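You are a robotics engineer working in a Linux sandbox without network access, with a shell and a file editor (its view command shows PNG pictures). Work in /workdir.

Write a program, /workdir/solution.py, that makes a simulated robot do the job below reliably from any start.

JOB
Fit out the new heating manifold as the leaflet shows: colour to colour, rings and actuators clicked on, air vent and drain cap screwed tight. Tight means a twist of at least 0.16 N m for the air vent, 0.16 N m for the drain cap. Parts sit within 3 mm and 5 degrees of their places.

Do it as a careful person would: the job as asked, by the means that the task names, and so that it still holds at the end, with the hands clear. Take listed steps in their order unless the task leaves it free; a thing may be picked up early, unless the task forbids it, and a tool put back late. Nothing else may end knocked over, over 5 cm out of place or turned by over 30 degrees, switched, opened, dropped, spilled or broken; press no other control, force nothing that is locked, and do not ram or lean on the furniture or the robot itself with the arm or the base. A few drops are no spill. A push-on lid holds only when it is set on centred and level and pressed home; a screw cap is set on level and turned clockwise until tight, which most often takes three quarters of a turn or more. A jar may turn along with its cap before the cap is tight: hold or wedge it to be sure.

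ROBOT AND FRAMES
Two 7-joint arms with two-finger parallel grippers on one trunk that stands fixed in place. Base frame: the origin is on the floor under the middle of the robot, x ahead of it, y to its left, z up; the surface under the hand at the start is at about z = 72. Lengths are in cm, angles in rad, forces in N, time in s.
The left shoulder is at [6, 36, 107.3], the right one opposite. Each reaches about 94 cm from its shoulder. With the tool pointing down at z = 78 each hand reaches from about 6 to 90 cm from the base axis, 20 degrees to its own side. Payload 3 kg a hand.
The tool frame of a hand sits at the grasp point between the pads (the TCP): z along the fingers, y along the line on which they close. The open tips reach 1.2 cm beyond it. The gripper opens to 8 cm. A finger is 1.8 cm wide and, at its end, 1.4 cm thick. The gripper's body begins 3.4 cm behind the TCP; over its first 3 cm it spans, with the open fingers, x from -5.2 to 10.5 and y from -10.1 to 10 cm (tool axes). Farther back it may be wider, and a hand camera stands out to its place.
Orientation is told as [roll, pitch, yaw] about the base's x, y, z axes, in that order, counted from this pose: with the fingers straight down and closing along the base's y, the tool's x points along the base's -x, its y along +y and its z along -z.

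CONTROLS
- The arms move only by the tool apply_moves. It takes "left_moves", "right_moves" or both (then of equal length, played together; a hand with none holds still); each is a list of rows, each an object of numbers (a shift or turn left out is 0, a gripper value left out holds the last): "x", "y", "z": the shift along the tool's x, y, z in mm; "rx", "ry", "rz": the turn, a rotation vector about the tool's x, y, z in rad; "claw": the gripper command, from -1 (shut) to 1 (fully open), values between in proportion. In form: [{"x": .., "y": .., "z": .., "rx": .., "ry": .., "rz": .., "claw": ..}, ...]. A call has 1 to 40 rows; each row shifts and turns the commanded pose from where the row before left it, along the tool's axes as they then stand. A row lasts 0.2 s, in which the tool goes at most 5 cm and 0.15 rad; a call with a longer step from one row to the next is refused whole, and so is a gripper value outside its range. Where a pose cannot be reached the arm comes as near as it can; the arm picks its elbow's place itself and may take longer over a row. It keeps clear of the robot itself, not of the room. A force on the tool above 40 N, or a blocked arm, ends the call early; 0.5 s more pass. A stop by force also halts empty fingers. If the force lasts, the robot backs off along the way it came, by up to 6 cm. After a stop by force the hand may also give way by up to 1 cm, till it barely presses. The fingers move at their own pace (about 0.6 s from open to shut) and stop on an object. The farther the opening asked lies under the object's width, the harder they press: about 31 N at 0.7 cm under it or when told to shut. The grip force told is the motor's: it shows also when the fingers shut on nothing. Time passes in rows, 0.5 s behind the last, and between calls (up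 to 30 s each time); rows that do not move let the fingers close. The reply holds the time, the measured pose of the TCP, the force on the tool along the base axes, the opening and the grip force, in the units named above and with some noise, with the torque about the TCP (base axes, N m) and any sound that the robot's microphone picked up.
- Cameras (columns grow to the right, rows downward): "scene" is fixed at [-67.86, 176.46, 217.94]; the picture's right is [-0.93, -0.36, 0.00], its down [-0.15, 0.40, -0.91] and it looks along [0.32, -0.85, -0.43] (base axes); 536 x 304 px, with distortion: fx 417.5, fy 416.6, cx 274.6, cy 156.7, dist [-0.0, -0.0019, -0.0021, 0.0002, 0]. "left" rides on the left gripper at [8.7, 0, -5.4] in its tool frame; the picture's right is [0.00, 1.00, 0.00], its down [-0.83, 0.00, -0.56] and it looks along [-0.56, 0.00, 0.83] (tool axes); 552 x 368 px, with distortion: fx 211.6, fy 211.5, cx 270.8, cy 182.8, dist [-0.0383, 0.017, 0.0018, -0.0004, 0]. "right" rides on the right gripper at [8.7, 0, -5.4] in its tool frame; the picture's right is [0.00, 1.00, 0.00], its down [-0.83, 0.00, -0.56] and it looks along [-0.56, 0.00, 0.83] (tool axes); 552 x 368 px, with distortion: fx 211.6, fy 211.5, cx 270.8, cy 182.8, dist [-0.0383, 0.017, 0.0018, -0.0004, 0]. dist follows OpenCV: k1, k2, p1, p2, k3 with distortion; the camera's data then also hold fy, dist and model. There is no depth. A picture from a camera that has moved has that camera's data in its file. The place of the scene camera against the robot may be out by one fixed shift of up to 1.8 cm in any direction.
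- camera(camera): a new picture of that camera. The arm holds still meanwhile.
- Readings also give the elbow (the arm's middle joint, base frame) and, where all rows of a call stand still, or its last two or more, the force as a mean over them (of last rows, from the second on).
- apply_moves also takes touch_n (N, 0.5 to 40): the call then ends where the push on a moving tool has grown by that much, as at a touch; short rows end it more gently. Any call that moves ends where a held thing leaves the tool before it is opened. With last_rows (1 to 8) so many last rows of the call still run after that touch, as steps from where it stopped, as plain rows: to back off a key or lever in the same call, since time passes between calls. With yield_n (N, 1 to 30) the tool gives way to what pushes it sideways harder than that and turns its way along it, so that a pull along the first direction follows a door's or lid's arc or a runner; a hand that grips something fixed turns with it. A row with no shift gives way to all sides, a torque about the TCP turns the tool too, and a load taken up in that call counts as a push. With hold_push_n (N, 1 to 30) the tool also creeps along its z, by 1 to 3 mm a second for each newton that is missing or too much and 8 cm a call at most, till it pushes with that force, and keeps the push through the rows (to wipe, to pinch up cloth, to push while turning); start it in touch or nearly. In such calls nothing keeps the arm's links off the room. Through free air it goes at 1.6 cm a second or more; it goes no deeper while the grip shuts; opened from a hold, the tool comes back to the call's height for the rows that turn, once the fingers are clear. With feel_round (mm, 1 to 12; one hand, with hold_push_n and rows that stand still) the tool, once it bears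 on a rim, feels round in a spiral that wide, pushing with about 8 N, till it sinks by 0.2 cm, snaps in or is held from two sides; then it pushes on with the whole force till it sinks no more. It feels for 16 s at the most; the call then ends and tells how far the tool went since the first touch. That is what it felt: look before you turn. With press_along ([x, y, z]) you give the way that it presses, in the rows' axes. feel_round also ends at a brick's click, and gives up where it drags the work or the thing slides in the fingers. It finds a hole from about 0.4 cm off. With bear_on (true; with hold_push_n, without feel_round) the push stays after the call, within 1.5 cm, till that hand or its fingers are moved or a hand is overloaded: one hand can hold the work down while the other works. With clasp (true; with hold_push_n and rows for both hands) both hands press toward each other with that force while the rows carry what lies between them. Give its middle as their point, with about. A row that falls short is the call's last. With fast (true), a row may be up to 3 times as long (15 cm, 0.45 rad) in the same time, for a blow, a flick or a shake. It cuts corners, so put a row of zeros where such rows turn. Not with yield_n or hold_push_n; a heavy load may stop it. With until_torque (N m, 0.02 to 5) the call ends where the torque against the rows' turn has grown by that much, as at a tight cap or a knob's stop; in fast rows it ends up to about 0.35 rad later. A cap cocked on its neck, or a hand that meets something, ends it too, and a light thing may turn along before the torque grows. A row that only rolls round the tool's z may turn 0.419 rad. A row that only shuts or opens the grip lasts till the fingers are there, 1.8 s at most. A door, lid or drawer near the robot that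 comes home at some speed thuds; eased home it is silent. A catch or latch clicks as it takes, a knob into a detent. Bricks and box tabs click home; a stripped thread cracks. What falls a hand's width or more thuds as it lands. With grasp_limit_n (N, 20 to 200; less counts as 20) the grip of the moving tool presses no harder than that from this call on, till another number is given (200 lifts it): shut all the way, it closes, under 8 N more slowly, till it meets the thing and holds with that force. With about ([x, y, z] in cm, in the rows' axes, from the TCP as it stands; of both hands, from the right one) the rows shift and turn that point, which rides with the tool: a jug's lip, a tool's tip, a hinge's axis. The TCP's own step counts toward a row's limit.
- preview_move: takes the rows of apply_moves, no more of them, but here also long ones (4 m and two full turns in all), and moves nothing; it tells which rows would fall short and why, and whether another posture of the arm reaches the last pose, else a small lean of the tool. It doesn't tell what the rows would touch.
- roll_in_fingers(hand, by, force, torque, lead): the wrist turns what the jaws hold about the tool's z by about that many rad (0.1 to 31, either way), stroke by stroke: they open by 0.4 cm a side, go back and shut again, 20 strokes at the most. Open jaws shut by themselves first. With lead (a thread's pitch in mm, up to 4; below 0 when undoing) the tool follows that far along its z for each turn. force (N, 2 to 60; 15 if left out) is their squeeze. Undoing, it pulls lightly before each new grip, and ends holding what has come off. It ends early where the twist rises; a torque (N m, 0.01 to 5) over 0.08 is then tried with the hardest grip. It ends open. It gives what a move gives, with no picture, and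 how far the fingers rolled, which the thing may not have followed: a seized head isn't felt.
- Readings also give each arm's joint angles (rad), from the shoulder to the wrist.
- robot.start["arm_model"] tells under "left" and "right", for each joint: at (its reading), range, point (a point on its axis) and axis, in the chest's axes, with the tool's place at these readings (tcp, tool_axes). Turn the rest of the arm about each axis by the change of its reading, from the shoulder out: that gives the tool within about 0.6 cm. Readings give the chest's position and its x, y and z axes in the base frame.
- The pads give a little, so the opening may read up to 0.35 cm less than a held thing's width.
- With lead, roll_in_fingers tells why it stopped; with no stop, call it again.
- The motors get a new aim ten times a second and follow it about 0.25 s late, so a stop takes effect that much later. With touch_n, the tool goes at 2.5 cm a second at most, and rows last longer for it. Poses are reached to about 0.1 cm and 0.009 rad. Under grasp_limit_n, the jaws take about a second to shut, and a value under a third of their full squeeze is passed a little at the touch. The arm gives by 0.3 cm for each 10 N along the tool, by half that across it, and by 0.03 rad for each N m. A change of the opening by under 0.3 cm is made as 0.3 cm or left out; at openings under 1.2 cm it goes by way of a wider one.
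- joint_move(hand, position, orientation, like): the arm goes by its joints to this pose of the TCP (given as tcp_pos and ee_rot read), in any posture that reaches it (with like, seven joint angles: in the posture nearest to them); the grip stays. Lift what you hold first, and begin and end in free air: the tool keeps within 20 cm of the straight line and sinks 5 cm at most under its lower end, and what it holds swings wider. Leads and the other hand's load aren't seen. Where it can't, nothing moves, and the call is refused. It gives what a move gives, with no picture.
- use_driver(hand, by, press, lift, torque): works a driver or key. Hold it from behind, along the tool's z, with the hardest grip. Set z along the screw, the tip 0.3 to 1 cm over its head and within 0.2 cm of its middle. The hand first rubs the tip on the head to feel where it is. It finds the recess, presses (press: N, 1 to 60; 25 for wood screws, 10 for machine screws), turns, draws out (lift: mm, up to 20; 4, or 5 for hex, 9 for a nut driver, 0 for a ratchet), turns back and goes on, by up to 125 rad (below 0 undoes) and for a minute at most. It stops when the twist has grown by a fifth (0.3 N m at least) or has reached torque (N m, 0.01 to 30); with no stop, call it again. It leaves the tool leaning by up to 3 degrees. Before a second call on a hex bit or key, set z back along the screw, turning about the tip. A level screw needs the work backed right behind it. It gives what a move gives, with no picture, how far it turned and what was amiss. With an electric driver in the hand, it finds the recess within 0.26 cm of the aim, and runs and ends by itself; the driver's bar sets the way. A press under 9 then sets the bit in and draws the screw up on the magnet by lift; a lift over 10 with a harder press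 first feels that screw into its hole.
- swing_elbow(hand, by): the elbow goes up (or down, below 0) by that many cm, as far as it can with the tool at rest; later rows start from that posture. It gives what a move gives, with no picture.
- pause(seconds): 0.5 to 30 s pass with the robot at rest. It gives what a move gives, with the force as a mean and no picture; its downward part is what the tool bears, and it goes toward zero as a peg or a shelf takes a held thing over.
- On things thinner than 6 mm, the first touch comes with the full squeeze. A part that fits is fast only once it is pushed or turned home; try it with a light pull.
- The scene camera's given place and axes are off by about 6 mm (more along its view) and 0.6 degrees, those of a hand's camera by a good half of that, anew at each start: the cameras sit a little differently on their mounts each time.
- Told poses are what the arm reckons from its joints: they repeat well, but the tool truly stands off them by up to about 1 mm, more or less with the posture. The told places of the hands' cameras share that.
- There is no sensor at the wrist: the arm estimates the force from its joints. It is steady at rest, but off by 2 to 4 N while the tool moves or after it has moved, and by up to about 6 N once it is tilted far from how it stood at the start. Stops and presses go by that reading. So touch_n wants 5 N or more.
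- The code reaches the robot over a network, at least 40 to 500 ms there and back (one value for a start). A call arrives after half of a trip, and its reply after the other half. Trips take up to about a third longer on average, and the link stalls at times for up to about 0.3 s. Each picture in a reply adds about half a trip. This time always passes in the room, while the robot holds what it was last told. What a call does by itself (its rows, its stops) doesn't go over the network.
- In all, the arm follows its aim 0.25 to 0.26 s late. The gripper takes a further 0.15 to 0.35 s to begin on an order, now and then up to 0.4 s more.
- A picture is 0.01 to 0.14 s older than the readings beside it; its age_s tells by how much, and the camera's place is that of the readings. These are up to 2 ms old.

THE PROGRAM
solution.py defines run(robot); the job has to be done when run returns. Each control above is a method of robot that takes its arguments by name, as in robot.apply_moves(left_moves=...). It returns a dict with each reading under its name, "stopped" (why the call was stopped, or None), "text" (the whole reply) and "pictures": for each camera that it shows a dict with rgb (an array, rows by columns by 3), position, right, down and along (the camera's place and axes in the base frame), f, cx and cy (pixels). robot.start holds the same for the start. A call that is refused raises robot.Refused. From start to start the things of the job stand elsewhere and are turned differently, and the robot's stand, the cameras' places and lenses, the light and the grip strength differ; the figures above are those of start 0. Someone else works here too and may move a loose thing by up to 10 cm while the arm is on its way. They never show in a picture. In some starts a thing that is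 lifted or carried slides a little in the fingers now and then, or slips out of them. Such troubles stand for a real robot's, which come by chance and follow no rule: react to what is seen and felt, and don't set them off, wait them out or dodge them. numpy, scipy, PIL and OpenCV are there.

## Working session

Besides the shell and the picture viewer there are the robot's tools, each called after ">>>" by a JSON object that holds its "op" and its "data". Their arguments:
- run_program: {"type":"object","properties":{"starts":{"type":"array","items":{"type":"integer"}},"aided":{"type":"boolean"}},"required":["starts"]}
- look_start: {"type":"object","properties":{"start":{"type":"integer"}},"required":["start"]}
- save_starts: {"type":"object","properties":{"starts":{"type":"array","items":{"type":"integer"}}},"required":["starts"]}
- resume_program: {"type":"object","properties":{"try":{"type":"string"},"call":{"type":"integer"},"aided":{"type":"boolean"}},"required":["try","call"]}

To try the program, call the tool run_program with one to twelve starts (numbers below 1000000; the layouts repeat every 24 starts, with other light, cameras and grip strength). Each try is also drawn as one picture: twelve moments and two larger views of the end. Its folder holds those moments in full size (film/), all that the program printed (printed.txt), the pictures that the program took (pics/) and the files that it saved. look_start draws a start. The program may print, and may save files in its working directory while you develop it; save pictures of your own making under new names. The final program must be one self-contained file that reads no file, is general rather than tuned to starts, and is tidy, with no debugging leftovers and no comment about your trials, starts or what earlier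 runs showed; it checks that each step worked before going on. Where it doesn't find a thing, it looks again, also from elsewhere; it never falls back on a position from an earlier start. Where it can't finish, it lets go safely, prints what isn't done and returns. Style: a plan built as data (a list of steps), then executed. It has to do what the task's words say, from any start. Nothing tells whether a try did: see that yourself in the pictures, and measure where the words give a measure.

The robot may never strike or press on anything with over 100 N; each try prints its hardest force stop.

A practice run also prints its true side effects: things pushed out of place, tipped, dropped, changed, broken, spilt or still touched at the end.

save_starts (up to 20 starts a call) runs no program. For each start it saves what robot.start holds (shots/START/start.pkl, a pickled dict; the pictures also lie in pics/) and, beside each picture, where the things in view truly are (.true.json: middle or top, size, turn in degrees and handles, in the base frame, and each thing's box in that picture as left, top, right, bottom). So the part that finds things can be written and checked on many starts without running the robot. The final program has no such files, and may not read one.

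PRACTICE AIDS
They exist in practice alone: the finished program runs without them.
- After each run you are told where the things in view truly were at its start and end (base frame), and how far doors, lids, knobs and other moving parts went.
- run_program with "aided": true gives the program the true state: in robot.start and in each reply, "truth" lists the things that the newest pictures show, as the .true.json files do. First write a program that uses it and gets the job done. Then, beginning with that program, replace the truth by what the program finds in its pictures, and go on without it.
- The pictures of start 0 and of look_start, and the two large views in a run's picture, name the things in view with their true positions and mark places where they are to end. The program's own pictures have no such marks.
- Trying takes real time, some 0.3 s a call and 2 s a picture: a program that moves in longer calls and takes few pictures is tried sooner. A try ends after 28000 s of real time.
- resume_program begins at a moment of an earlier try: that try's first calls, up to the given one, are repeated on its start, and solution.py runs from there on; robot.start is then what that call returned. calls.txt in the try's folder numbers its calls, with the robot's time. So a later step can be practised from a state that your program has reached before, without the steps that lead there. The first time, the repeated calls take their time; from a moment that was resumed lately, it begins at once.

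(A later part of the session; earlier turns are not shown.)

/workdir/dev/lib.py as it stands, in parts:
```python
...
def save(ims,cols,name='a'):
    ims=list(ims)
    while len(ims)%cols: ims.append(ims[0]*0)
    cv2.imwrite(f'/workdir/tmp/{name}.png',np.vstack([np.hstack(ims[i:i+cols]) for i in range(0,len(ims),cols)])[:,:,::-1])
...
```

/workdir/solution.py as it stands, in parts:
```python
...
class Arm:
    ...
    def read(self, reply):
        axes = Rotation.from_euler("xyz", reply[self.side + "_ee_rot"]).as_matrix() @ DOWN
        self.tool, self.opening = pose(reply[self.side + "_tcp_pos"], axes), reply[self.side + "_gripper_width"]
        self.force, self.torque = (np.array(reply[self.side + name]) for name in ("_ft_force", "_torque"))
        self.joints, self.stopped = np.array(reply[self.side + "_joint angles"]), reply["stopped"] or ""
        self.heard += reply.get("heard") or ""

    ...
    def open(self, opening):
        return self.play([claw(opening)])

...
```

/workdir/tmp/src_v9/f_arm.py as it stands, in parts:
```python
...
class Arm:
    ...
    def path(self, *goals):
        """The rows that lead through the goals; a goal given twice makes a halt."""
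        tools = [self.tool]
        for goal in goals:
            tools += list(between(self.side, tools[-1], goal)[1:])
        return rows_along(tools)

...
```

```bash
cd /workdir && sed -n 560,1170p solution.py | grep -n '"""\|#' | cut -c1-190; echo; grep -n -i "start [0-9]\|trial\|earlier\|layout\|batch\|debug\|TODO" solution.py; awk 'length>125' solution.py | wc -l; python3 - <<'EOF'
import ast,re
src=open('/workdir/solution.py').read()
t=ast.parse(src)
names=set()
for n in ast.walk(t):
    if isinstance(n,(ast.FunctionDef,ast.ClassDef)): names.add(n.name)
    if isinstance(n,ast.Name) and isinstance(n.ctx,ast.Store): names.add(n.id)
    if isinstance(n,ast.alias): names.add(n.asname or n.name)
print([n for n in names if len(re.findall(r'\b'+re.escape(n)+r'\b',src))<2])
# locals stored but never loaded
for f in ast.walk(t):
    if isinstance(f,ast.FunctionDef):
        st={n.id for n in ast.walk(f) if isinstance(n,ast.Name) and isinstance(n.ctx,ast.Store)}|{a.arg for a in f.args.args}
        ld={n.id for n in ast.walk(f) if isinstance(n,ast.Name) and isinstance(n.ctx,ast.Load)}
        if st-ld-{'_','self'}: print(f.name, st-ld-{'_','self'})
EOF
tail -22 solution.py
```

```text
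2:    """The closest views that show the point."""
8:    """What is known of the table: the poses of the board and the manifold, and the parts that have been found."""
18:        """Height of the board, or of the table beside it, under the points."""
26:        """The pose in which a part rests on the ground, with its axis at that height over the point."""
36:        """Take a part that was measured close to one of its resting poses as being in it."""
44:        """Mean area by which the views speak for the part, and its share of the area seen."""
51:        """Places above the table where the views agree on a colour that nothing known explains."""
78:        """Shift and swivel a part in coarse steps for as long as the views like it better."""
90:        """The part as it suits the views best near its pose; one that lies is also tried end for end."""
102:        """The best pose in which a part of that kind could make the colour patch at the point."""
116:        """How well the views bear out the part's pose, by its area and by its outline."""
121:        """Try the part in every resting pose on its spot; True if one suits the views far better and is taken."""
137:        """Add a part of this kind if the views show one standing on the seat."""
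146:        """Find parts of the wanted kinds in the views and add them; the best supported go first."""
170:        """Measure the loose parts anew and forget those that the views no longer bear out."""
181:        """Measure a part from close by, and tell how well the view bears it out."""
187:        """Whether a loose part that the view should show plainly has gone."""
202:        """Measure the manifold anew; False if no view bears it out. The farther it seems to have moved, the more it takes."""
212:# ---------------------------------------------------------------- choosing grips
215:DOWN = np.diag([-1.0, 1.0, -1.0])                       # tool axes with the fingers straight down
217:ROLL_MIDDLE, ROLL_RANGE = 0.78, 2.55                    # of the last joint, counted away from the arm's side
220:MARGINS = {0.15: 0, 0.3: 2.5, 0.45: 1.0, 0.75: 0.5}     # room round the hand -> cost of not having it
222:STROKE = 8                                              # a screwing stroke, in steps of SPINS
223:DETOUR = 3.0                                            # cost of setting a part down on the way
224:BRINK = 1.0                                             # a part that lies this near the board's edge is not safe
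225:HOVER = 0.25                                            # planned gap under fingertips that are to bear on a part
226:UPRIGHT, TOP_NEAR, TOP_FAR, INVERTED = RESTS = range(4)    # ways to set a part down; the middle two are lying
239:    """For each tool pose: the wrist's centre, the reach to spare and the roll of the last joint."""
250:    """How far the wrist has to bend back past its comfortable range, with the elbow up."""
260:    """Points on the fingers and on the rest of the hand, in the tool frame."""
267:    """Points on the hand and under the wrist for each tool pose, lowered by the headroom they need."""
279:    """The height of the solids as seen from above, on top of the given heights."""
299:    """How far each set of points lies under each relief at the most."""
306:    """Ways to hold a part: tool poses in its frame and their costs."""
318:    """Grips across a part at any lean to its axis; with corners, also anywhere on its waist and on the pads."""
333:    """Poses of the hand in which its lowest edge is just over the point at that height."""
342:    """Grips on a lying part's two ends."""
350:    """One carry: which hand takes which part, how, and where it leaves it."""
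357:    target: np.ndarray   # the part's pose after the carry
358:    way: str             # fit, push, set down or drag
362:    """Finds carries that are in reach and keep the hand clear of everything but the part."""
370:        """Reliefs of everything but these parts, one for each margin."""
378:        """Cost of coming straight down to each tool pose, round the held part; infinite where it can't be done."""
397:        """For each grip: the cost of its best turn about the frame's axis, and that tool pose."""
405:        """The grips with which the hand can take the part, at their full cost, and the tool poses."""
411:        """The best transfer to the target with one of these grips, as a list of one or none."""
419:        """The heights at which tool poses along a way pass well over everything, without steep ramps or dips.
421:        A part is carried low, so that it would not fall far; an empty hand also clears parts that are out of sight."""
433:        """How high over the seat the part's foot has to be to clear what it is to slide into or over."""
437:        """Transfers that take the part from the frame straight to the seat."""
443:        """Transfers that fasten a part which already stands on its seat: turned by its sides or pushed on its top."""
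450:        """Free places on a stretch of the board with the cost of their flaws: little room, or the table's edge near."""
464:        """For each stretch of the board, a transfer that leaves the part there in the given way."""
478:        """Grips, their frame and the way in which the part is left, the most useful first.
480:        A lying part may be gripped askew, as the closing pads swing it into line, or by its ends unless it is hollow."""
495:        """Transfers that take the part from the frame to a free spot, as nearly upright as can be.
497:        With righting, only such as leave it more nearly upright than it was."""
509:        """Transfers that clear away a loose part that is in the way of taking this one."""
521:        """Transfers that slide the part under the shut fingertips to where it can be gripped."""
540:        """Transfers that take the part's nearest loose neighbour well away from it."""
553:        """Transfers that bring in parts which lie so near the board's edge that a jolt could roll them off."""
560:        """The least cost of bringing a part to the seat from where the transfer leaves it."""
568:        """The next carry on the cheapest way of bringing one of the parts to the seat, or None."""
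591:# ---------------------------------------------------------------- moving
594:    """Something went wrong that a fresh look and another attempt may mend."""
598:    """Tool poses from start to goal, turning the way round that the last joint allows."""

641:            trials = [Part(part.kind, nudged(part.pose, step, part.middle)) for step in (*steps, *-steps)]
642:            best = max([best] + [(self.support(trial, views, scene)[0], trial) for trial in trials], key=first)
651:        trials = [part.pose]
653:            trials.append(nudged(part.pose, np.pi * np.eye(6)[5], part.middle))
654:        for where in trials:
681:        kind, scene, trials = part.kind, self.scene([part]), []
685:                trial = self.climb(Part(kind, rest), views, scene)
686:                trial.pose = align(kind.shape, trial.pose, views, scene, (0.5, 0.5, 0.05, 0.02, 0.02, 0.3), (8, 5, 3, 2))
687:                trials.append((self.merit(trial, views, scene) * (1.05 if tilt == 0 else 1), trial))
688:        merit, best = max(trials, key=first)
2
['run']
                    return True
            except (Trouble, self.arm.robot.Refused) as trouble:
                print(f"{step.kind.name}: {trouble}")
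                stale = True
                troubles.append(str(trouble))
                if troubles.count(troubles[-1]) > 4:
                    break
        return False


def run(robot):
    fitter = Fitter(robot)
    left = list(PLAN)
    while left and fitter.carry_out(left[0]):
        left.pop(0)
    if left:
        print("Not done:", ", ".join(step.kind.name for step in left))
    try:
        fitter.free_hand()
        fitter.park()
    except (Trouble, robot.Refused) as trouble:
        print("The arm is not parked:", trouble)
```

```bash
cd /workdir && grep -n "\.score\|\.last" solution.py; awk 'length>125 {print FILENAME": "FNR": "length}' solution.py; cp solution.py tmp/final_v1.py; md5sum solution.py
```

```text
solution.py: 761: 126
solution.py: 1136: 126
4855ff635f08c07b9060165caeeac4d9  solution.py
```

>>> {"op": "run_program", "data": {"starts": [212,213,214,215,216,217,218,219,220,221,222,223]}}

```text
start 212: the program ran to its end; ended at 1934 s after 1057 calls; force stops 0; side effects: hm head yellow on the floor; picture: runs/041_start212/film.png
truly, at the start (base frame, cm): valve insert middle [64.6, 28.0, 74.4], turned -90.0 degrees; flow meter middle [62.6, -23.3, 75.7], turned -160.0 degrees; valve insert middle [68.7, 29.7, 74.4], turned -161.0 degrees; flow meter middle [73.4, -17.8, 75.7], turned -104.0 degrees; valve insert middle [81.2, 28.7, 74.4], turned -161.0 degrees; flow meter middle [68.0, -18.4, 75.7], turned -29.0 degrees; valve insert middle [91.9, 30.4, 73.5], turned 24.0 degrees; flow meter middle [85.0, -18.0, 75.7], turned -90.0 degrees; blue thermometer middle [64.7, 42.6, 74.3], turned -13.0 degrees; red thermometer middle [83.5, 42.1, 74.3], turned -165.0 degrees; red actuator middle [78.2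, -31.6, 75.5], turned -90.0 degrees; locking ring middle [65.6, 36.1, 73.7], turned -83.0 degrees; yellow actuator middle [65.3, -34.8, 74.8], turned 24.0 degrees; locking ring middle [71.4, 34.8, 73.7], turned -90.0 degrees; green actuator middle [84.2, -26.2, 74.8], turned 23.0 degrees; locking ring middle [76.1, 32.5, 73.7], turned -141.0 degrees
truly, at the end (base frame, cm): valve insert middle [74.8, 1.9, 78.9], turned -105.0 degrees; flow meter middle [82.7, -3.2, 80.2], turned -141.0 degrees; flow meter middle [82.8, 6.9, 80.2], turned -110.0 degrees; flow meter middle [82.8, 11.8, 80.2], turned -51.0 degrees; flow meter middle [82.8, 1.9, 80.2], turned -112.0 degrees; blue thermometer middle [64.7, 42.6, 74.3], turned -13.0 degrees; red thermometer middle [83.5, 42.1, 74.3], turned -165.0 degrees; red actuator middle [74.8, 12.0, 80.6], turned -68.0 degrees; locking ring middle [82.7, 1.9, 79.7], turned -80.0 degrees; yellow actuator middle [35.4, 7.2, 1.9], turned -27.0 degrees; locking ring middle [82.8, 6.9, 79.7], turned -93.0 degrees; green actuator middle [84.2, -25.9, 74.8], turned 107.0 degrees; locking ring middle [82.8, 11.9, 79.7], turned -138.0 degrees; blue actuator middle [71.4, -31.6, 75.5], turned -90.0 degrees; locking ring middle [82.7, -3.1, 79.7], turned 53.0 degrees; air vent middle [82.6, -9.1, 80.5], turned -15.0 degrees
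truly, parts that move: soap bar drawer slides from 0 (shut) to 270 (open) mm: 0 at the start, 0 to 0 on the way, 0 at the end; moth block drawer slides from 0 (shut) to 270 (open) mm: 0 at the start, 0 to 0 on the way, 0 at the end
drain cap: the part slipped out of the fingers
flow meter: the part slipped out of the fingers
flow meter: the fingers did not close on the flow meter
yellow actuator: the part slipped out of the fingers
yellow actuator: no yellow actuator can be taken
yellow actuator: no yellow actuator can be taken
yellow actuator: no yellow actuator can be taken
yellow actuator: no yellow actuator can be taken
yellow actuator: no yellow actuator can be taken
Not done: yellow actuator, green actuator, blue actuator, red thermometer, blue thermometer

start 213: the program ran to its end; ended at 1162 s after 768 calls; force stops 0; side effects: none; picture: runs/041_start213/film.png
truly, at the start (base frame, cm): valve insert middle [66.4, 16.2, 74.4], turned -17.0 degrees; flow meter middle [65.3, -11.1, 75.7], turned 5.0 degrees; valve insert middle [68.6, 20.5, 74.4], turned -63.0 degrees; flow meter middle [68.0, -28.4, 75.7], turned 149.0 degrees; valve insert middle [77.4, 20.4, 74.4], turned 158.0 degrees; flow meter middle [78.2, -28.0, 75.7], turned -90.0 degrees; valve insert middle [79.9, 16.1, 74.4], turned -29.0 degrees; flow meter middle [84.9, -35.5, 75.7], turned -114.0 degrees; blue thermometer middle [64.5, 32.6, 74.3], turned 14.0 degrees; red thermometer middle [83.7, 31.0, 74.3], turned -98.0 degrees; red actuator middle [78.2, -41.6, 75.5], turned -90.0 degrees; locking ring middle [91.7, 23.8, 72.8], turned -25.0 degrees; yellow actuator middle [64.2, -34.7, 74.8], turned -77.0 degrees; locking ring middle [68.5, 25.3,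 73.7], turned -4.0 degrees; green actuator middle [85.0, -41.6, 75.5], turned -90.0 degrees; locking ring middle [78.2, 24.8, 73.7], turned -90.0 degrees
truly, at the end (base frame, cm): flow meter middle [82.8, 1.9, 80.2], turned 37.0 degrees; flow meter middle [82.8, -8.1, 80.2], turned 165.0 degrees; flow meter middle [82.9, -3.0, 80.2], turned -111.0 degrees; flow meter middle [82.8, -13.0, 80.2], turned -107.0 degrees; blue thermometer middle [74.9, 8.0, 78.7], turned -1.0 degrees; red thermometer middle [82.9, 8.0, 78.7], turned -115.0 degrees; red actuator middle [74.8, 2.0, 80.6], turned -55.0 degrees; locking ring middle [82.8, -13.1, 79.7], turned 62.0 degrees; yellow actuator middle [74.8, -3.0, 80.6], turned 128.0 degrees; locking ring middle [82.8, -3.1, 79.7], turned 8.0 degrees; green actuator middle [74.8, -8.0, 80.6], turned -71.0 degrees; locking ring middle [82.8, -8.1, 79.7], turned -68.0 degrees; blue actuator middle [74.8, -13.0, 80.6], turned -65.0 degrees; locking ring middle [82.8, 1.9, 79.7], turned -48.0 degrees; air vent middle [82.7, -19.1, 80.5], turned -46.0 degrees; drain cap middle [74.7, -19.0, 78.8], turned -140.0 degrees

start 214: the program ran to its end; ended at 1313 s after 812 calls; force stops 0; side effects: none; picture: runs/041_start214/film.png
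truly, at the start (base frame, cm): valve insert middle [91.8, 35.5, 73.5], turned 50.0 degrees; flow meter middle [85.2, -17.9, 75.7], turned 85.0 degrees; valve insert middle [91.3, 41.3, 73.5], turned 137.0 degrees; flow meter middle [71.4, -13.0, 75.7], turned -90.0 degrees; valve insert middle [78.2, 33.0, 74.4], turned -90.0 degrees; flow meter middle [75.1, -14.6, 75.7], turned -81.0 degrees; valve insert middle [80.7, 36.7, 74.4], turned 101.0 degrees; flow meter middle [82.0, -13.7, 75.7], turned 166.0 degrees; blue thermometer middle [73.1, 49.2, 74.3], turned 131.0 degrees; red thermometer middle [84.4, 56.5, 73.4], turned 60.0 degrees; red actuator middle [78.2, -26.6, 75.5], turned -90.0 degrees; locking ring middle [70.9, 35.7, 73.7], turned 179.0 degrees; yellow actuator middle [62.6, -19.4, 74.8], turned -84.0 degrees; locking ring middle [68.2, 40.5, 73.7], turned -61.0 degrees; green actuator middle [85.0, -26.6, 75.5], turned -90.0 degrees; locking ring middle [78.1, 41.5, 73.7], turned -152.0 degrees
truly, at the end (base frame, cm): flow meter middle [82.9, 16.9, 80.2], turned -92.0 degrees; flow meter middle [82.8, 11.9, 80.2], turned -87.0 degrees; blue thermometer middle [75.0, 22.9, 78.7], turned 97.0 degrees; red thermometer middle [83.0, 22.9, 78.7], turned -1.0 degrees; red actuator middle [74.9, 16.9, 80.6], turned -88.0 degrees; locking ring middle [82.9, 16.9, 79.7], turned -174.0 degrees; yellow actuator middle [74.9, 11.9, 80.6], turned 156.0 degrees; locking ring middle [82.8, 1.9, 79.7], turned -72.0 degrees; green actuator middle [74.8, 6.9, 80.6], turned -57.0 degrees; locking ring middle [82.8, 6.9, 79.7], turned -161.0 degrees; blue actuator middle [74.8, 1.9, 80.6], turned -59.0 degrees; locking ring middle [82.9, 11.9, 79.7],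 turned 97.0 degrees; air vent middle [82.8, -4.1, 80.5], turned -43.0 degrees; drain cap middle [74.8, -4.1, 78.8], turned 151.0 degrees; hand towel middle [61.0, -70.0, 88.1], its own corners [[46.5, -93.1, 88.1], [76.4, -91.9, 88.1], [74.9, -47.6, 88.1], [45.0, -48.9, 88.1]], 100% lying open; soap bar drawer middle [63.8, -63.5, 77.6], slid to 0.0 (shut 0.0, open 27.0)
truly, parts that move: soap bar drawer slides from 0 (shut) to 270 (open) mm: 0 at the start, 0 to 0 on the way, 0 at the end; moth block drawer slides from 0 (shut) to 270 (open) mm: 0 at the start, 0 to 0 on the way, 0 at the end
air vent: things have moved near the air vent

start 215: the program ran to its end; ended at 1524 s after 930 calls; force stops 0; side effects: none; picture: runs/041_start215/film.png
truly, at the start (base frame, cm): valve insert middle [64.6, 18.0, 74.4], turned -90.0 degrees; flow meter middle [66.9, -11.4, 75.7], turned 41.0 degrees; valve insert middle [75.6, 19.6, 74.4], turned 139.0 degrees; flow meter middle [73.6, -30.4, 75.7], turned 176.0 degrees; valve insert middle [91.1, 19.9, 73.5], turned 123.0 degrees; flow meter middle [80.6, -31.6, 75.7], turned -162.0 degrees; valve insert middle [80.0, 15.8, 74.4], turned -66.0 degrees; flow meter middle [85.0, -28.0, 75.7], turned -90.0 degrees; blue thermometer middle [64.3, 12.1, 74.3], turned -142.0 degrees; red thermometer middle [83.0, 37.2, 73.4], turned 167.0 degrees; red actuator middle [78.2, -41.6, 75.5], turned -90.0 degrees; locking ring middle [65.6, 22.6, 73.7], turned 3.0 degrees; yellow actuator middle [63.4, -25.4, 74.8], turned 40.0 degrees; locking ring middle [71.4, 24.8, 73.7], turned -90.0 degrees; green actuator middle [85.0, -41.6, 75.5], turned -90.0 degrees; locking ring middle [75.7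, 24.5, 73.7], turned 175.0 degrees
truly, at the end (base frame, cm): flow meter middle [82.9, 1.9, 80.2], turned 68.0 degrees; flow meter middle [82.7, -13.1, 80.2], turned 171.0 degrees; flow meter middle [82.8, -8.0, 80.2], turned -153.0 degrees; flow meter middle [82.8, -3.0, 80.2], turned -111.0 degrees; blue thermometer middle [74.9, 8.0, 78.7], turned -163.0 degrees; red thermometer middle [82.9, 8.0, 78.7], turned 149.0 degrees; red actuator middle [74.9, 2.0, 80.6], turned -53.0 degrees; locking ring middle [82.8, -3.1, 79.7], turned 4.0 degrees; yellow actuator middle [74.8, -3.0, 80.6], turned -131.0 degrees; locking ring middle [82.8, -8.1, 79.7], turned 6.0 degrees; green actuator middle [74.8, -8.0, 80.6], turned -67.0 degrees; locking ring middle [82.7, -13.1, 79.7], turned -151.0 degrees; blue actuator middle [74.7, -13.0, 80.6], turned 111.0 degrees; locking ring middle [82.9, 1.9, 79.7], turned 1.0 degrees; air vent middle [82.7, -19.1, 80.5], turned -93.0 degrees; drain cap middle [74.7, -19.0, 78.8], turned 14.0 degrees
truly, parts that move: soap bar drawer slides from 0 (shut) to 270 (open) mm: 0 at the start, 0 to 0 on the way, 0 at the end
air vent: the part slipped out of the fingers
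locking ring: things have moved near the locking ring

start 216: the program ran to its end; ended at 1618 s after 900 calls; force stops 0; side effects: none; picture: runs/041_start216/film.png
truly, at the start (base frame, cm): valve insert middle [76.1, 25.7, 74.4], turned -174.0 degrees; flow meter middle [61.2, -22.5, 75.7], turned -26.0 degrees; valve insert middle [67.7, 17.6, 74.4], turned -11.0 degrees; flow meter middle [71.4, -28.0, 75.7], turned -90.0 degrees; valve insert middle [80.3, 17.4, 74.4], turned 26.0 degrees; flow meter middle [75.7, -31.7, 75.7], turned 101.0 degrees; valve insert middle [83.4, 24.9, 74.4], turned 171.0 degrees; flow meter middle [85.0, -28.0, 75.7], turned -90.0 degrees; blue thermometer middle [69.3, 29.8, 74.3], turned -91.0 degrees; red thermometer middle [81.9, 32.8, 74.3], turned -34.0 degrees; red actuator middle [78.2, -41.6, 75.5], turned -90.0 degrees; locking ring middle [73.2, 15.8, 73.7], turned -178.0 degrees; yellow actuator middle [64.5, -37.1, 74.8], turned 29.0 degrees; locking ring middle [68.4, 23.3, 73.7], turned -17.0 degrees; green actuator middle [85.0, -41.6, 75.5], turned -90.0 degrees; locking ring middle [90.8, 19.0, 72.8], turned 95.0 degrees
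truly, at the end (base frame, cm): flow meter middle [82.9, 2.0, 80.2], turned 7.0 degrees; flow meter middle [82.9, -8.0, 80.2], turned -82.0 degrees; flow meter middle [82.9, -13.0, 80.2], turned 96.0 degrees; flow meter middle [82.9, -2.9, 80.2], turned -102.0 degrees; blue thermometer middle [75.0, 8.0, 78.7], turned -100.0 degrees; red thermometer middle [82.9, 8.0, 78.7], turned -56.0 degrees; red actuator middle [74.9, 2.0, 80.6], turned -57.0 degrees; locking ring middle [82.9, 2.0, 79.7], turned -170.0 degrees; yellow actuator middle [74.9, -3.0, 80.6], turned 111.0 degrees; locking ring middle [82.9, -3.0, 79.7], turned 28.0 degrees; green actuator middle [74.9, -8.0, 80.6], turned -75.0 degrees; locking ring middle [82.9, -13.0, 79.7], turned 152.0 degrees; blue actuator middle [74.9, -13.0, 80.6], turned -64.0 degrees; locking ring middle [82.9, -8.0, 79.7], turned -62.0 degrees; air vent middle [82.9, -19.0, 80.5], turned 113.0 degrees; drain cap middle [74.9, -19.0, 78.8], turned -118.0 degrees

start 217: the program ran to its end; ended at 1242 s after 795 calls; force stops 0; side effects: none; picture: runs/041_start217/film.png
truly, at the start (base frame, cm): valve insert middle [66.6, 23.8, 74.4], turned -99.0 degrees; flow meter middle [65.4, -32.8, 75.7], turned 108.0 degrees; valve insert middle [71.3, 26.8, 74.4], turned 147.0 degrees; flow meter middle [71.4, -23.0, 75.7], turned -90.0 degrees; valve insert middle [79.1, 26.4, 74.4], turned -4.0 degrees; flow meter middle [76.3, -25.5, 75.7], turned 64.0 degrees; valve insert middle [83.1, 24.1, 74.4], turned 56.0 degrees; flow meter middle [85.0, -23.0, 75.7], turned -90.0 degrees; blue thermometer middle [61.9, 18.8, 74.3], turned -89.0 degrees; red thermometer middle [78.5, 38.5, 74.3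], turned -24.0 degrees; red actuator middle [78.2, -36.6, 75.5], turned -90.0 degrees; locking ring middle [62.4, 31.2, 73.7], turned 44.0 degrees; yellow actuator middle [64.0, -8.7, 74.8], turned 101.0 degrees; locking ring middle [90.2, 25.1, 73.3], turned -119.0 degrees; green actuator middle [85.0, -36.6, 75.5], turned -90.0 degrees; locking ring middle [79.9, 31.1, 73.7], turned 14.0 degrees
truly, at the end (base frame, cm): flow meter middle [82.8, -8.0, 80.2], turned 124.0 degrees; flow meter middle [82.8, 1.9, 80.2], turned -92.0 degrees; flow meter middle [82.9, -3.0, 80.2], turned 48.0 degrees; flow meter middle [82.9, 6.9, 80.2], turned -99.0 degrees; blue thermometer middle [74.9, 12.9, 78.7], turned -89.0 degrees; red thermometer middle [83.0, 12.9, 78.7], turned -62.0 degrees; red actuator middle [74.9, 7.0, 80.6], turned -58.0 degrees; locking ring middle [82.9, 1.9, 79.7], turned 36.0 degrees; yellow actuator middle [74.9, 2.0, 80.6], turned -131.0 degrees; locking ring middle [82.8, -3.1, 79.7], turned -60.0 degrees; green actuator middle [74.8, -3.0, 80.6], turned -54.0 degrees; locking ring middle [82.9, 6.9, 79.7], turned 26.0 degrees; blue actuator middle [74.8, -8.0, 80.6], turned -127.0 degrees; locking ring middle [82.8, -8.1, 79.7], turned 42.0 degrees; air vent middle [82.8, -14.1, 80.5], turned 106.0 degrees; drain cap middle [74.8, -14.0, 78.8], turned -163.0 degrees
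truly, parts that move: soap bar drawer slides from 0 (shut) to 270 (open) mm: 0 at the start, 0 to 0 on the way, 0 at the end; moth block drawer slides from 0 (shut) to 270 (open) mm: 0 at the start, 0 to 0 on the way, 0 at the end

start 218: the program ran to its end; ended at 2282 s after 1340 calls; force stops 1, the hardest at 40 N; side effects: none; picture: runs/041_start218/film.png
truly, at the start (base frame, cm): valve insert middle [81.1, 26.4, 74.4], turned -136.0 degrees; flow meter middle [87.1, -27.3, 75.7], turned 176.0 degrees; valve insert middle [74.3, 28.9, 74.4], turned -178.0 degrees; flow meter middle [71.4, -18.0, 75.7], turned -90.0 degrees; valve insert middle [87.5, 36.9, 74.4], turned -172.0 degrees; flow meter middle [78.2, -18.0, 75.7], turned -90.0 degrees; valve insert middle [91.9, 35.5, 73.5], turned 86.0 degrees; flow meter middle [83.0, -23.7, 75.7], turned 171.0 degrees; blue thermometer middle [63.6, 13.0, 74.3], turned 141.0 degrees; red thermometer middle [81.0, 43.8, 74.3], turned 147.0 degrees; red actuator middle [78.2, -31.6, 75.5], turned -90.0 degrees; locking ring middle [67.0, 36.0, 73.7], turned -179.0 degrees; yellow actuator middle [62.0, -11.6, 74.8], turned 56.0 degrees; locking ring middle [82.4, 35.9, 73.7], turned -95.0 degrees; green actuator middle [85.0, -34.7, 74.8], turned -178.0 degrees; locking ring middle [65.5, 31.2, 73.7], turned 128.0 degrees
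truly, at the end (base frame, cm): flow meter middle [82.8, -3.1, 80.2], turned 176.0 degrees; flow meter middle [82.9, 11.9, 80.2], turned -116.0 degrees; flow meter middle [82.9, 6.9, 80.2], turned -108.0 degrees; blue thermometer middle [74.9, 18.0, 78.7], turned 143.0 degrees; red thermometer middle [83.0, 17.9, 78.7], turned 104.0 degrees; red actuator middle [74.9, 11.9, 80.6], turned -73.0 degrees; locking ring middle [82.9, 1.9, 79.7], turned 175.0 degrees; yellow actuator middle [74.9, 6.9, 80.6], turned -150.0 degrees; locking ring middle [82.9, 11.9, 79.7], turned -92.0 degrees; green actuator middle [74.9, 1.9, 80.6], turned 147.0 degrees; locking ring middle [82.9, 6.9, 79.7], turned 149.0 degrees; blue actuator middle [74.8, -3.1, 80.6], turned -58.0 degrees; locking ring middle [82.8, -3.1, 79.7], turned 22.0 degrees; air vent middle [82.8, -9.1, 80.5], turned -92.0 degrees; drain cap middle [74.8, -9.1, 78.8], turned 106.0 degrees; hand towel middle [61.0, -75.0, 88.1], its own corners [[46.5, -98.1, 88.1], [76.4, -96.9, 88.1], [74.9, -52.6, 88.1], [45.0, -53.9, 88.1]], 100% lying open
air vent: the part slipped out of the fingers
air vent: the part slipped out of the fingers
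valve insert: the part slipped out of the fingers

start 219: the program ran to its end; ended at 1364 s after 841 calls; force stops 0; side effects: none; picture: runs/041_start219/film.png
truly, at the start (base frame, cm): valve insert middle [62.5, 29.0, 74.4], turned 21.0 degrees; flow meter middle [61.0, -22.7, 75.7], turned 124.0 degrees; valve insert middle [71.4, 28.0, 74.4], turned -90.0 degrees; flow meter middle [73.8, -20.1, 75.7], turned 29.0 degrees; valve insert middle [86.5, 37.7, 74.4], turned -175.0 degrees; flow meter middle [78.2, -18.0, 75.7], turned -90.0 degrees; valve insert middle [67.0, 29.9, 74.4], turned 5.0 degrees; flow meter middle [83.1, -24.1, 75.7], turned -111.0 degrees; blue thermometer middle [62.9, 19.2, 74.3], turned -93.0 degrees; red thermometer middle [85.3, 48.0, 73.4], turned -143.0 degrees; red actuator middle [78.2, -31.6, 75.5], turned -90.0 degrees; locking ring middle [64.6, 34.8, 73.7], turned -90.0 degrees; yellow actuator middle [62.1, -28.4, 74.8], turned 72.0 degrees; locking ring middle [87.2, 29.8, 73.7], turned -122.0 degrees; green actuator middle [67.7, -22.7, 74.8], turned 67.0 degrees; locking ring middle [80.2, 32.1, 73.7], turned 18.0 degrees
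truly, at the end (base frame, cm): flow meter middle [82.9, 12.0, 80.2], turned 149.0 degrees; flow meter middle [82.9, 7.0, 80.2], turned -99.0 degrees; flow meter middle [82.8, -3.0, 80.2], turned -126.0 degrees; blue thermometer middle [75.0, 18.0, 78.7], turned -85.0 degrees; red thermometer middle [83.0, 17.9, 78.7], turned -177.0 degrees; red actuator middle [74.9, 12.0, 80.6], turned -72.0 degrees; locking ring middle [82.9, 7.0, 79.7], turned -84.0 degrees; yellow actuator middle [74.9, 7.0, 80.6], turned -162.0 degrees; locking ring middle [82.8, 2.0, 79.7], turned 169.0 degrees; green actuator middle [74.8, 2.0, 80.6], turned -109.0 degrees; locking ring middle [82.9, 12.0, 79.7], turned 40.0 degrees; blue actuator middle [74.8, -3.0, 80.6], turned -110.0 degrees; locking ring middle [82.8, -3.0, 79.7], turned -14.0 degrees; air vent middle [82.8, -9.0, 80.5], turned -57.0 degrees; drain cap middle [74.8, -9.0, 78.8], turned 164.0 degrees; hand towel middle [61.0, -75.0, 88.1], its own corners [[46.5, -98.1, 88.1], [76.4, -96.9, 88.1], [74.9, -52.6, 88.1], [45.0, -53.9, 88.1]], 100% lying open
valve insert: the part slipped out of the fingers

start 220: the program ran to its end; ended at 1650 s after 1030 calls; force stops 0; side effects: none; picture: runs/041_start220/film.png
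truly, at the start (base frame, cm): valve insert middle [66.7, 23.3, 74.4], turned -15.0 degrees; flow meter middle [68.3, -8.7, 75.7], turned -13.0 degrees; valve insert middle [71.4, 23.0, 74.4], turned -90.0 degrees; flow meter middle [71.2, -31.9, 75.7], turned 68.0 degrees; valve insert middle [76.3, 23.9, 74.4], turned -45.0 degrees; flow meter middle [71.9, -28.0, 75.7], turned 176.0 degrees; valve insert middle [90.6, 26.5, 73.0], turned 96.0 degrees; flow meter middle [85.0, -23.0, 75.7], turned -90.0 degrees; blue thermometer middle [66.1, 38.5, 74.3], turned -139.0 degrees; red thermometer middle [83.5, 47.0, 73.4], turned 150.0 degrees; red actuator middle [77.7, -39.6, 74.8], turned 12.0 degrees; locking ring middle [63.8, 31.1, 73.7], turned 35.0 degrees; yellow actuator middle [65.4, -18.4, 74.8], turned 11.0 degrees; locking ring middle [71.4, 29.8, 73.7], turned -90.0 degrees; green actuator middle [85.0, -36.6, 75.5], turned -90.0 degrees; locking ring middle [78.2, 29.8, 73.7], turned -90.0 degrees
truly, at the end (base frame, cm): flow meter middle [82.9, 6.9, 80.2], turned 16.0 degrees; flow meter middle [82.7, -8.1, 80.2], turned 86.0 degrees; flow meter middle [82.8, -3.0, 80.2], turned 154.0 degrees; flow meter middle [82.8, 1.9, 80.2], turned -113.0 degrees; blue thermometer middle [74.9, 13.0, 78.7], turned -157.0 degrees; red thermometer middle [82.9, 13.0, 78.7], turned 112.0 degrees; red actuator middle [74.9, 7.0, 80.6], turned 101.0 degrees; locking ring middle [82.8, -8.1, 79.7], turned 134.0 degrees; yellow actuator middle [74.8, 2.0, 80.6], turned 140.0 degrees; locking ring middle [82.8, -3.1, 79.7], turned -16.0 degrees; locking ring middle [82.8, 1.9, 79.7], turned -97.0 degrees; blue actuator middle [74.8, -8.0, 80.6], turned -113.0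 degrees; locking ring middle [82.9, 6.9, 79.7], turned -119.0 degrees; air vent middle [82.7, -14.1, 80.5], turned 84.0 degrees; drain cap middle [74.7, -14.0, 78.8], turned 71.0 degrees; soap bar drawer middle [63.8, -73.5, 77.6], slid to 0.0 (shut 0.0, open 27.0)
truly, parts that move: soap bar drawer slides from 0 (shut) to 270 (open) mm: 0 at the start, 0 to 0 on the way, 0 at the end; moth block drawer slides from 0 (shut) to 270 (open) mm: 0 at the start, 0 to 0 on the way, 0 at the end
air vent: the part slipped out of the fingers
red actuator: the fingers did not close on the red actuator
red actuator: the fingers did not close on the red actuator
red actuator: the fingers did not close on the red actuator

start 221: the program ran to its end; ended at 1437 s after 824 calls; force stops 0; side effects: none; picture: runs/041_start221/film.png
truly, at the start (base frame, cm): valve insert middle [67.5, 22.5, 74.4], turned -78.0 degrees; flow meter middle [63.6, -6.6, 75.7], turned -46.0 degrees; valve insert middle [88.9, 31.2, 74.4], turned -84.0 degrees; flow meter middle [71.4, -23.0, 75.7], turned -90.0 degrees; valve insert middle [63.1, 26.0, 74.4], turned -161.0 degrees; flow meter middle [80.1, -25.1, 75.7], turned 47.0 degrees; valve insert middle [86.3, 24.6, 74.4], turned -159.0 degrees; flow meter middle [85.0, -23.0, 75.7], turned -90.0 degrees; blue thermometer middle [61.4, 18.2, 74.3], turned 42.0 degrees; red thermometer middle [76.6, 43.6, 73.4], turned -119.0 degrees; red actuator middle [67.3, -28.5, 74.8], turned -176.0 degrees; locking ring middle [65.0, 32.3, 73.7], turned -130.0 degrees; yellow actuator middle [64.4, -18.2, 74.8], turned 67.0 degrees; locking ring middle [71.9, 31.0, 73.7], turned 159.0 degrees; green actuator middle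 [84.0, -32.6, 74.8], turned -79.0 degrees; locking ring middle [78.2, 29.8, 73.7], turned -90.0 degrees
truly, at the end (base frame, cm): flow meter middle [82.9, 6.8, 80.2], turned -9.0 degrees; flow meter middle [82.7, -8.1, 80.2], turned -80.0 degrees; flow meter middle [82.8, -3.1, 80.2], turned 27.0 degrees; flow meter middle [82.9, 1.9, 80.2], turned -99.0 degrees; blue thermometer middle [75.0, 13.0, 78.7], turned 52.0 degrees; red thermometer middle [82.9, 12.9, 78.7], turned -167.0 degrees; red actuator middle [74.9, 7.0, 80.6], turned 141.0 degrees; locking ring middle [82.8, -8.1, 79.7], turned -35.0 degrees; yellow actuator middle [74.8, 2.0, 80.6], turned 116.0 degrees; locking ring middle [82.8, -3.1, 79.7], turned -134.0 degrees; green actuator middle [74.8, -3.0, 80.6], turned 109.0 degrees; locking ring middle [82.9, 6.9, 79.7], turned -88.0 degrees; blue actuator middle [74.8, -8.0, 80.6], turned 171.0 degrees; locking ring middle [82.8, 1.9, 79.7], turned -116.0 degrees; air vent middle [82.7, -14.1, 80.5], turned -58.0 degrees; drain cap middle [74.7, -14.0, 78.8], turned 13.0 degrees

start 222: the program ran to its end; ended at 1260 s after 829 calls; force stops 0; side effects: none; picture: runs/041_start222/film.png
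truly, at the start (base frame, cm): valve insert middle [65.8, 31.7, 74.4], turned 80.0 degrees; flow meter middle [67.0, 2.0, 75.7], turned 177.0 degrees; valve insert middle [82.4, 26.1, 74.4], turned 156.0 degrees; flow meter middle [71.4, -18.0, 75.7], turned -90.0 degrees; valve insert middle [78.2, 28.0, 74.4], turned -90.0 degrees; flow meter middle [78.2, -18.0, 75.7], turned -90.0 degrees; valve insert middle [91.5, 33.9, 73.5], turned 136.0 degrees; flow meter middle [83.6, -27.0, 75.7], turned 41.0 degrees; blue thermometer middle [71.4, 41.6, 74.3], turned -90.0 degrees; red thermometer middle [85.3, 41.5, 74.3], turned 178.0 degrees; red actuator middle [77.8, -33.3, 74.8], turned 40.0 degrees; locking ring middle [63.7, 36.9, 73.7], turned -171.0 degrees; yellow actuator middle [61.3, -24.6, 74.8], turned -13.0 degrees; locking ring middle [79.4, 35.3, 73.7], turned -177.0 degrees; green actuator middle [85.0, -31.6, 75.5], turned -90.0 degrees; locking ring middle [88.0, 29.2, 73.7], turned 178.0 degrees
truly, at the end (base frame, cm): flow meter middle [82.9, 11.9, 80.2], turned -136.0 degrees; flow meter middle [82.8, 6.8, 80.2], turned -102.0 degrees; flow meter middle [82.8, 1.9, 80.2], turned -117.0 degrees; flow meter middle [82.7, -3.2, 80.2], turned -2.0 degrees; blue thermometer middle [75.0, 17.9, 78.7], turned -115.0 degrees; red thermometer middle [83.0, 17.8, 78.7], turned 118.0 degrees; red actuator middle [74.9, 11.9, 80.6], turned 138.0 degrees; locking ring middle [82.7, 1.9, 79.7], turned -174.0 degrees; yellow actuator middle [74.8, 6.9, 80.6], turned 165.0 degrees; locking ring middle [82.8, 6.9, 79.7], turned -179.0 degrees; green actuator middle [74.7, 1.9, 80.6], turned -58.0 degrees; locking ring middle [82.7, -3.1, 79.7], turned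 157.0 degrees; blue actuator middle [74.7, -3.1, 80.6], turned -61.0 degrees; locking ring middle [82.9, 11.9, 79.7], turned -98.0 degrees; air vent middle [82.6, -9.1, 80.5], turned 169.0 degrees; drain cap middle [74.6, -9.1, 78.8], turned -79.0 degrees
flow meter: things have moved near the flow meter

start 223: the program ran to its end; ended at 1439 s after 831 calls; force stops 0; side effects: none; picture: runs/041_start223/film.png
truly, at the start (base frame, cm): valve insert middle [91.3, 24.4, 73.5], turned -46.0 degrees; flow meter middle [61.5, -14.0, 75.7], turned 93.0 degrees; valve insert middle [90.2, 19.7, 73.5], turned -172.0 degrees; flow meter middle [72.5, -30.3, 75.7], turned 78.0 degrees; valve insert middle [82.4, 16.3, 74.4], turned 7.0 degrees; flow meter middle [67.7, -28.7, 75.7], turned -36.0 degrees; valve insert middle [82.3, 21.0, 74.4], turned 167.0 degrees; flow meter middle [85.0, -28.0, 75.7], turned -90.0 degrees; blue thermometer middle [63.2, 34.6, 74.3], turned -110.0 degrees; red thermometer middle [77.6, 40.9, 73.4], turned 132.0 degrees; red actuator middle [78.2, -41.6, 75.5], turned -90.0 degrees; locking ring middle [74.1, 16.5, 73.7], turned -75.0 degrees; yellow actuator middle [62.6, -34.6, 74.8], turned -128.0 degrees; locking ring middle [71.4, 24.8, 73.7], turned -90.0 degrees; green actuator middle [85.0, -41.6, 75.5], turned -90.0 degrees; locking ring middle [68.7, 18.6, 73.7], turned -130.0 degrees
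truly, at the end (base frame, cm): flow meter middle [82.9, 1.9, 80.2], turned 125.0 degrees; flow meter middle [82.9, -8.0, 80.2], turned 101.0 degrees; flow meter middle [82.9, -13.0, 80.2], turned -44.0 degrees; flow meter middle [82.9, -3.0, 80.2], turned -102.0 degrees; blue thermometer middle [74.9, 8.1, 78.7], turned -126.0 degrees; red thermometer middle [82.9, 8.0, 78.7], turned 105.0 degrees; red actuator middle [74.9, 2.0, 80.6], turned -49.0 degrees; locking ring middle [82.9, 2.0, 79.7], turned -83.0 degrees; yellow actuator middle [74.9, -3.0, 80.6], turned -112.0 degrees; locking ring middle [82.9, -8.0, 79.7], turned 0.0 degrees; green actuator middle [74.9, -8.0, 80.6], turned -61.0 degrees; locking ring middle [82.9, -3.0, 79.7], turned -98.0 degrees; blue actuator middle [74.8, -13.0, 80.6], turned 94.0 degrees; locking ring middle [82.8, -13.0, 79.7], turned -92.0 degrees; air vent middle [82.8, -19.0, 80.5], turned 117.0 degrees; drain cap middle [74.8, -19.0, 78.8], turned -52.0 degrees
blue actuator: something stands over its seat
```

```bash
cd /workdir && md5sum solution.py tmp/final_v1.py && ls runs/041_start220 runs/041_start220/film && ls runs/041_start220/pics | tail -5; grep -n -i "stop\|left the tool" runs/041_start218/calls.txt | grep -v -i "touch\|torque" | head; grep -n -i "left the tool" runs/041_start212/calls.txt | cut -c1-400
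```

```text
4855ff635f08c07b9060165caeeac4d9  solution.py
4855ff635f08c07b9060165caeeac4d9  tmp/final_v1.py
runs/041_start220:
calls.txt
film
film.png
pics
printed.txt
solution.py

runs/041_start220/film:
00_0s.png
01_41s.png
02_127s.png
03_190s.png
04_266s.png
05_379s.png
06_581s.png
07_796s.png
08_985s.png
09_1152s.png
10_1420s.png
11_1650s.png
984_right.png
988_right.json
988_right.png
993_right.json
993_right.png
```

View /workdir/runs/041_start220/film.png

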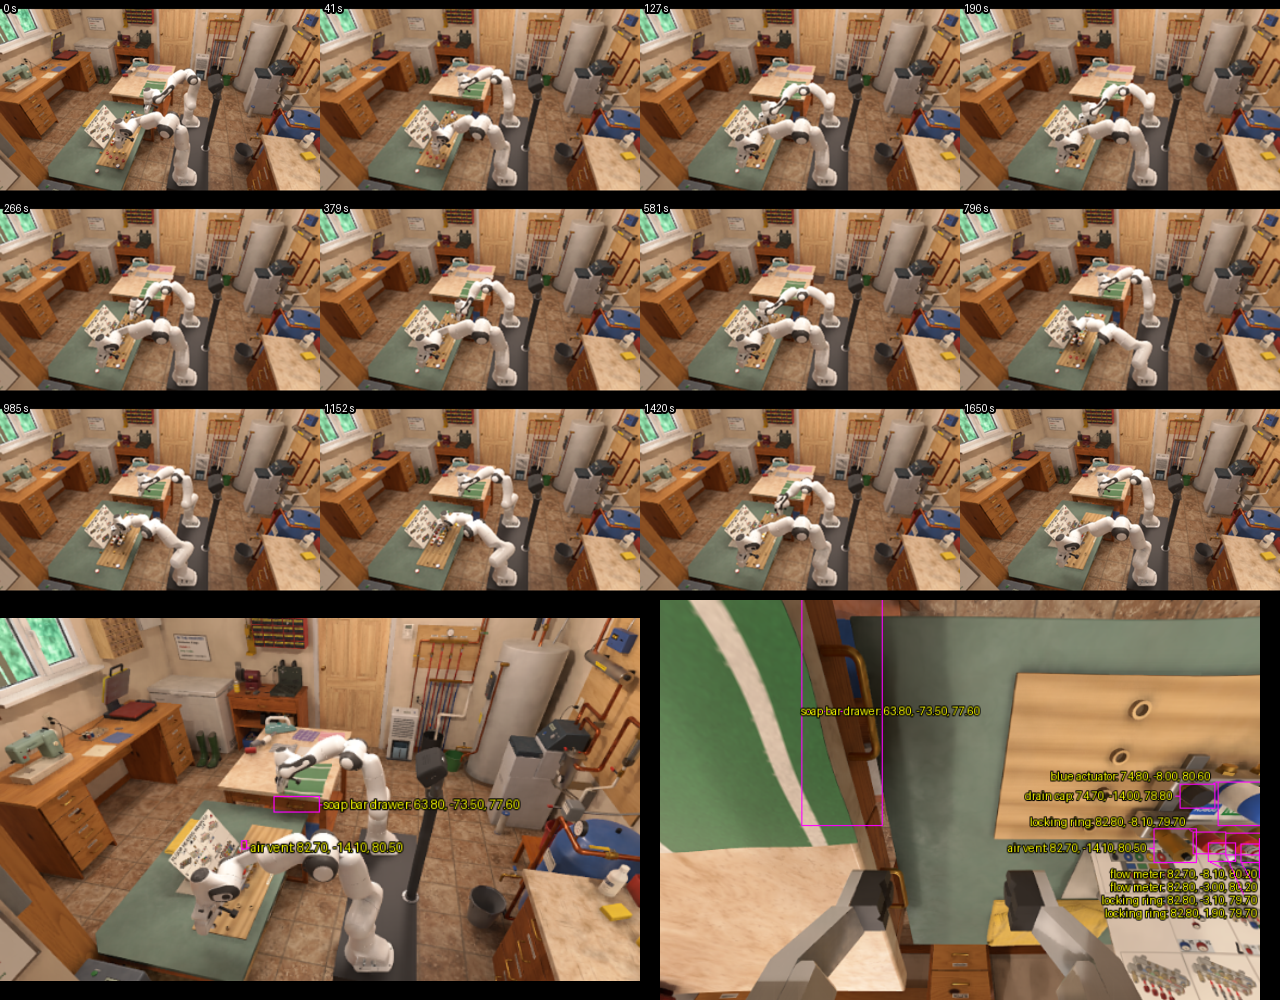

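View /workdir/runs/041_start212/film.png

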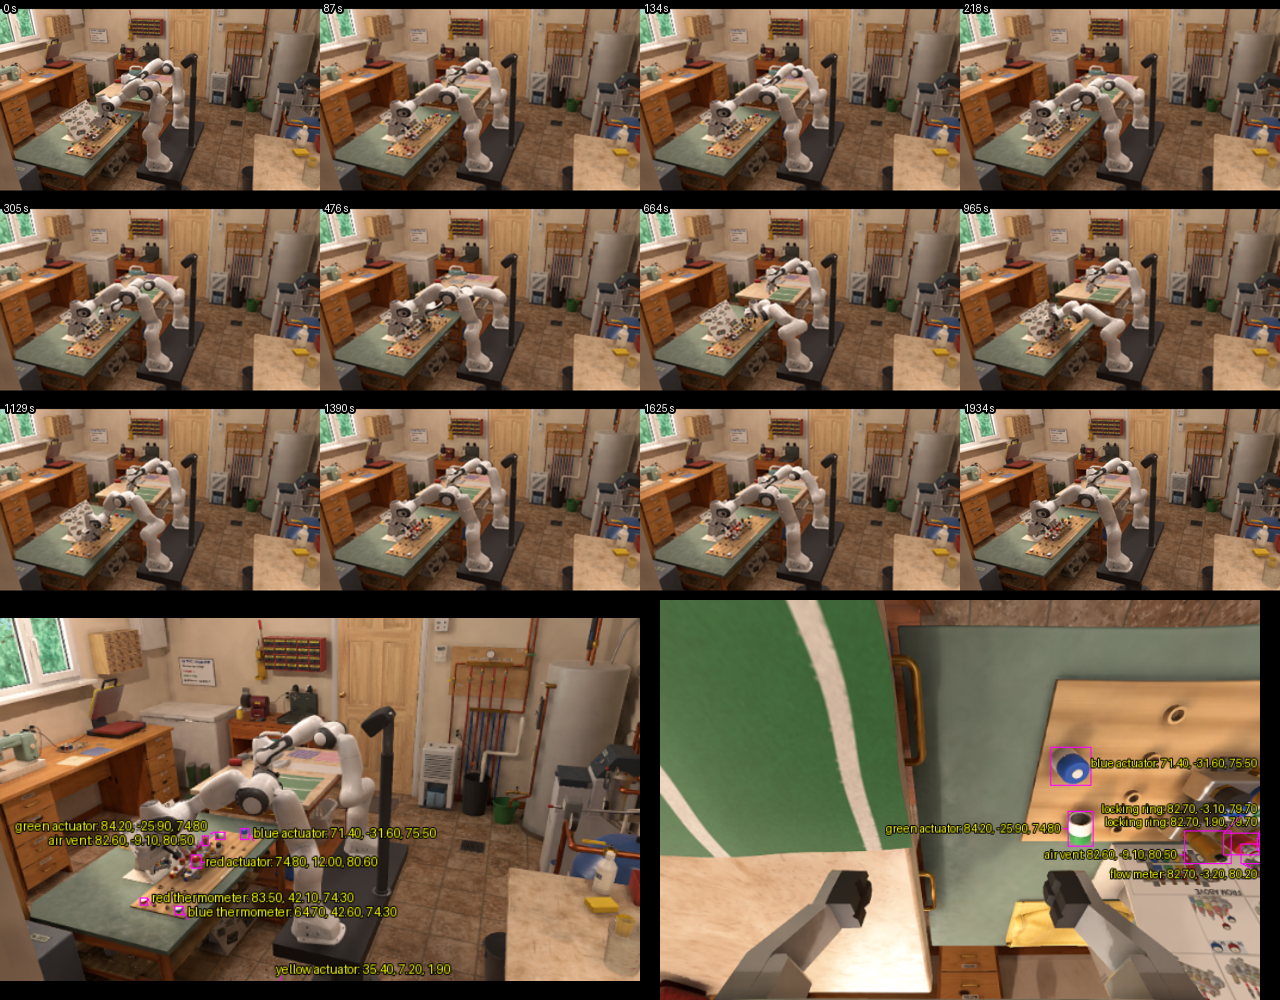

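```bash
cd /workdir && python3 - <<'EOF'
import glob,os
from PIL import Image, ImageDraw
tiles=[]
for s in range(213,224):
    fs=sorted(glob.glob(f'runs/041_start{s}/pics/*.png'),key=lambda f:int(os.path.basename(f).split('_')[0]))
    im=Image.open(fs[-1]).convert('RGB'); ImageDraw.Draw(im).text((5,5),f'{s} {os.path.basename(fs[-1])}',fill=(255,255,0)); tiles.append(im)
W,H=tiles[0].size
out=Image.new('RGB',(W*3,H*4))
for i,t in enumerate(tiles): out.paste(t.resize((W,H)),((i%3)*W,(i//3)*H))
out.save('tmp/ends041.png')
EOF
head -3 runs/041_start212/calls.txt | cut -c1-300; grep -n -i "force\|40" runs/041_start218/calls.txt | grep -i "stop\|force" | head -5 | cut -c1-300; cut -d' ' -f4- runs/041_start218/calls.txt | cut -c1-40 | sort | uniq -c | sort -rn | head
```

```text
1 2.2 s apply_moves
2 4.8 s apply_moves
3 5.0 s camera
   1031 apply_moves
    268 camera
     40 preview_move
      1 joint_move
```

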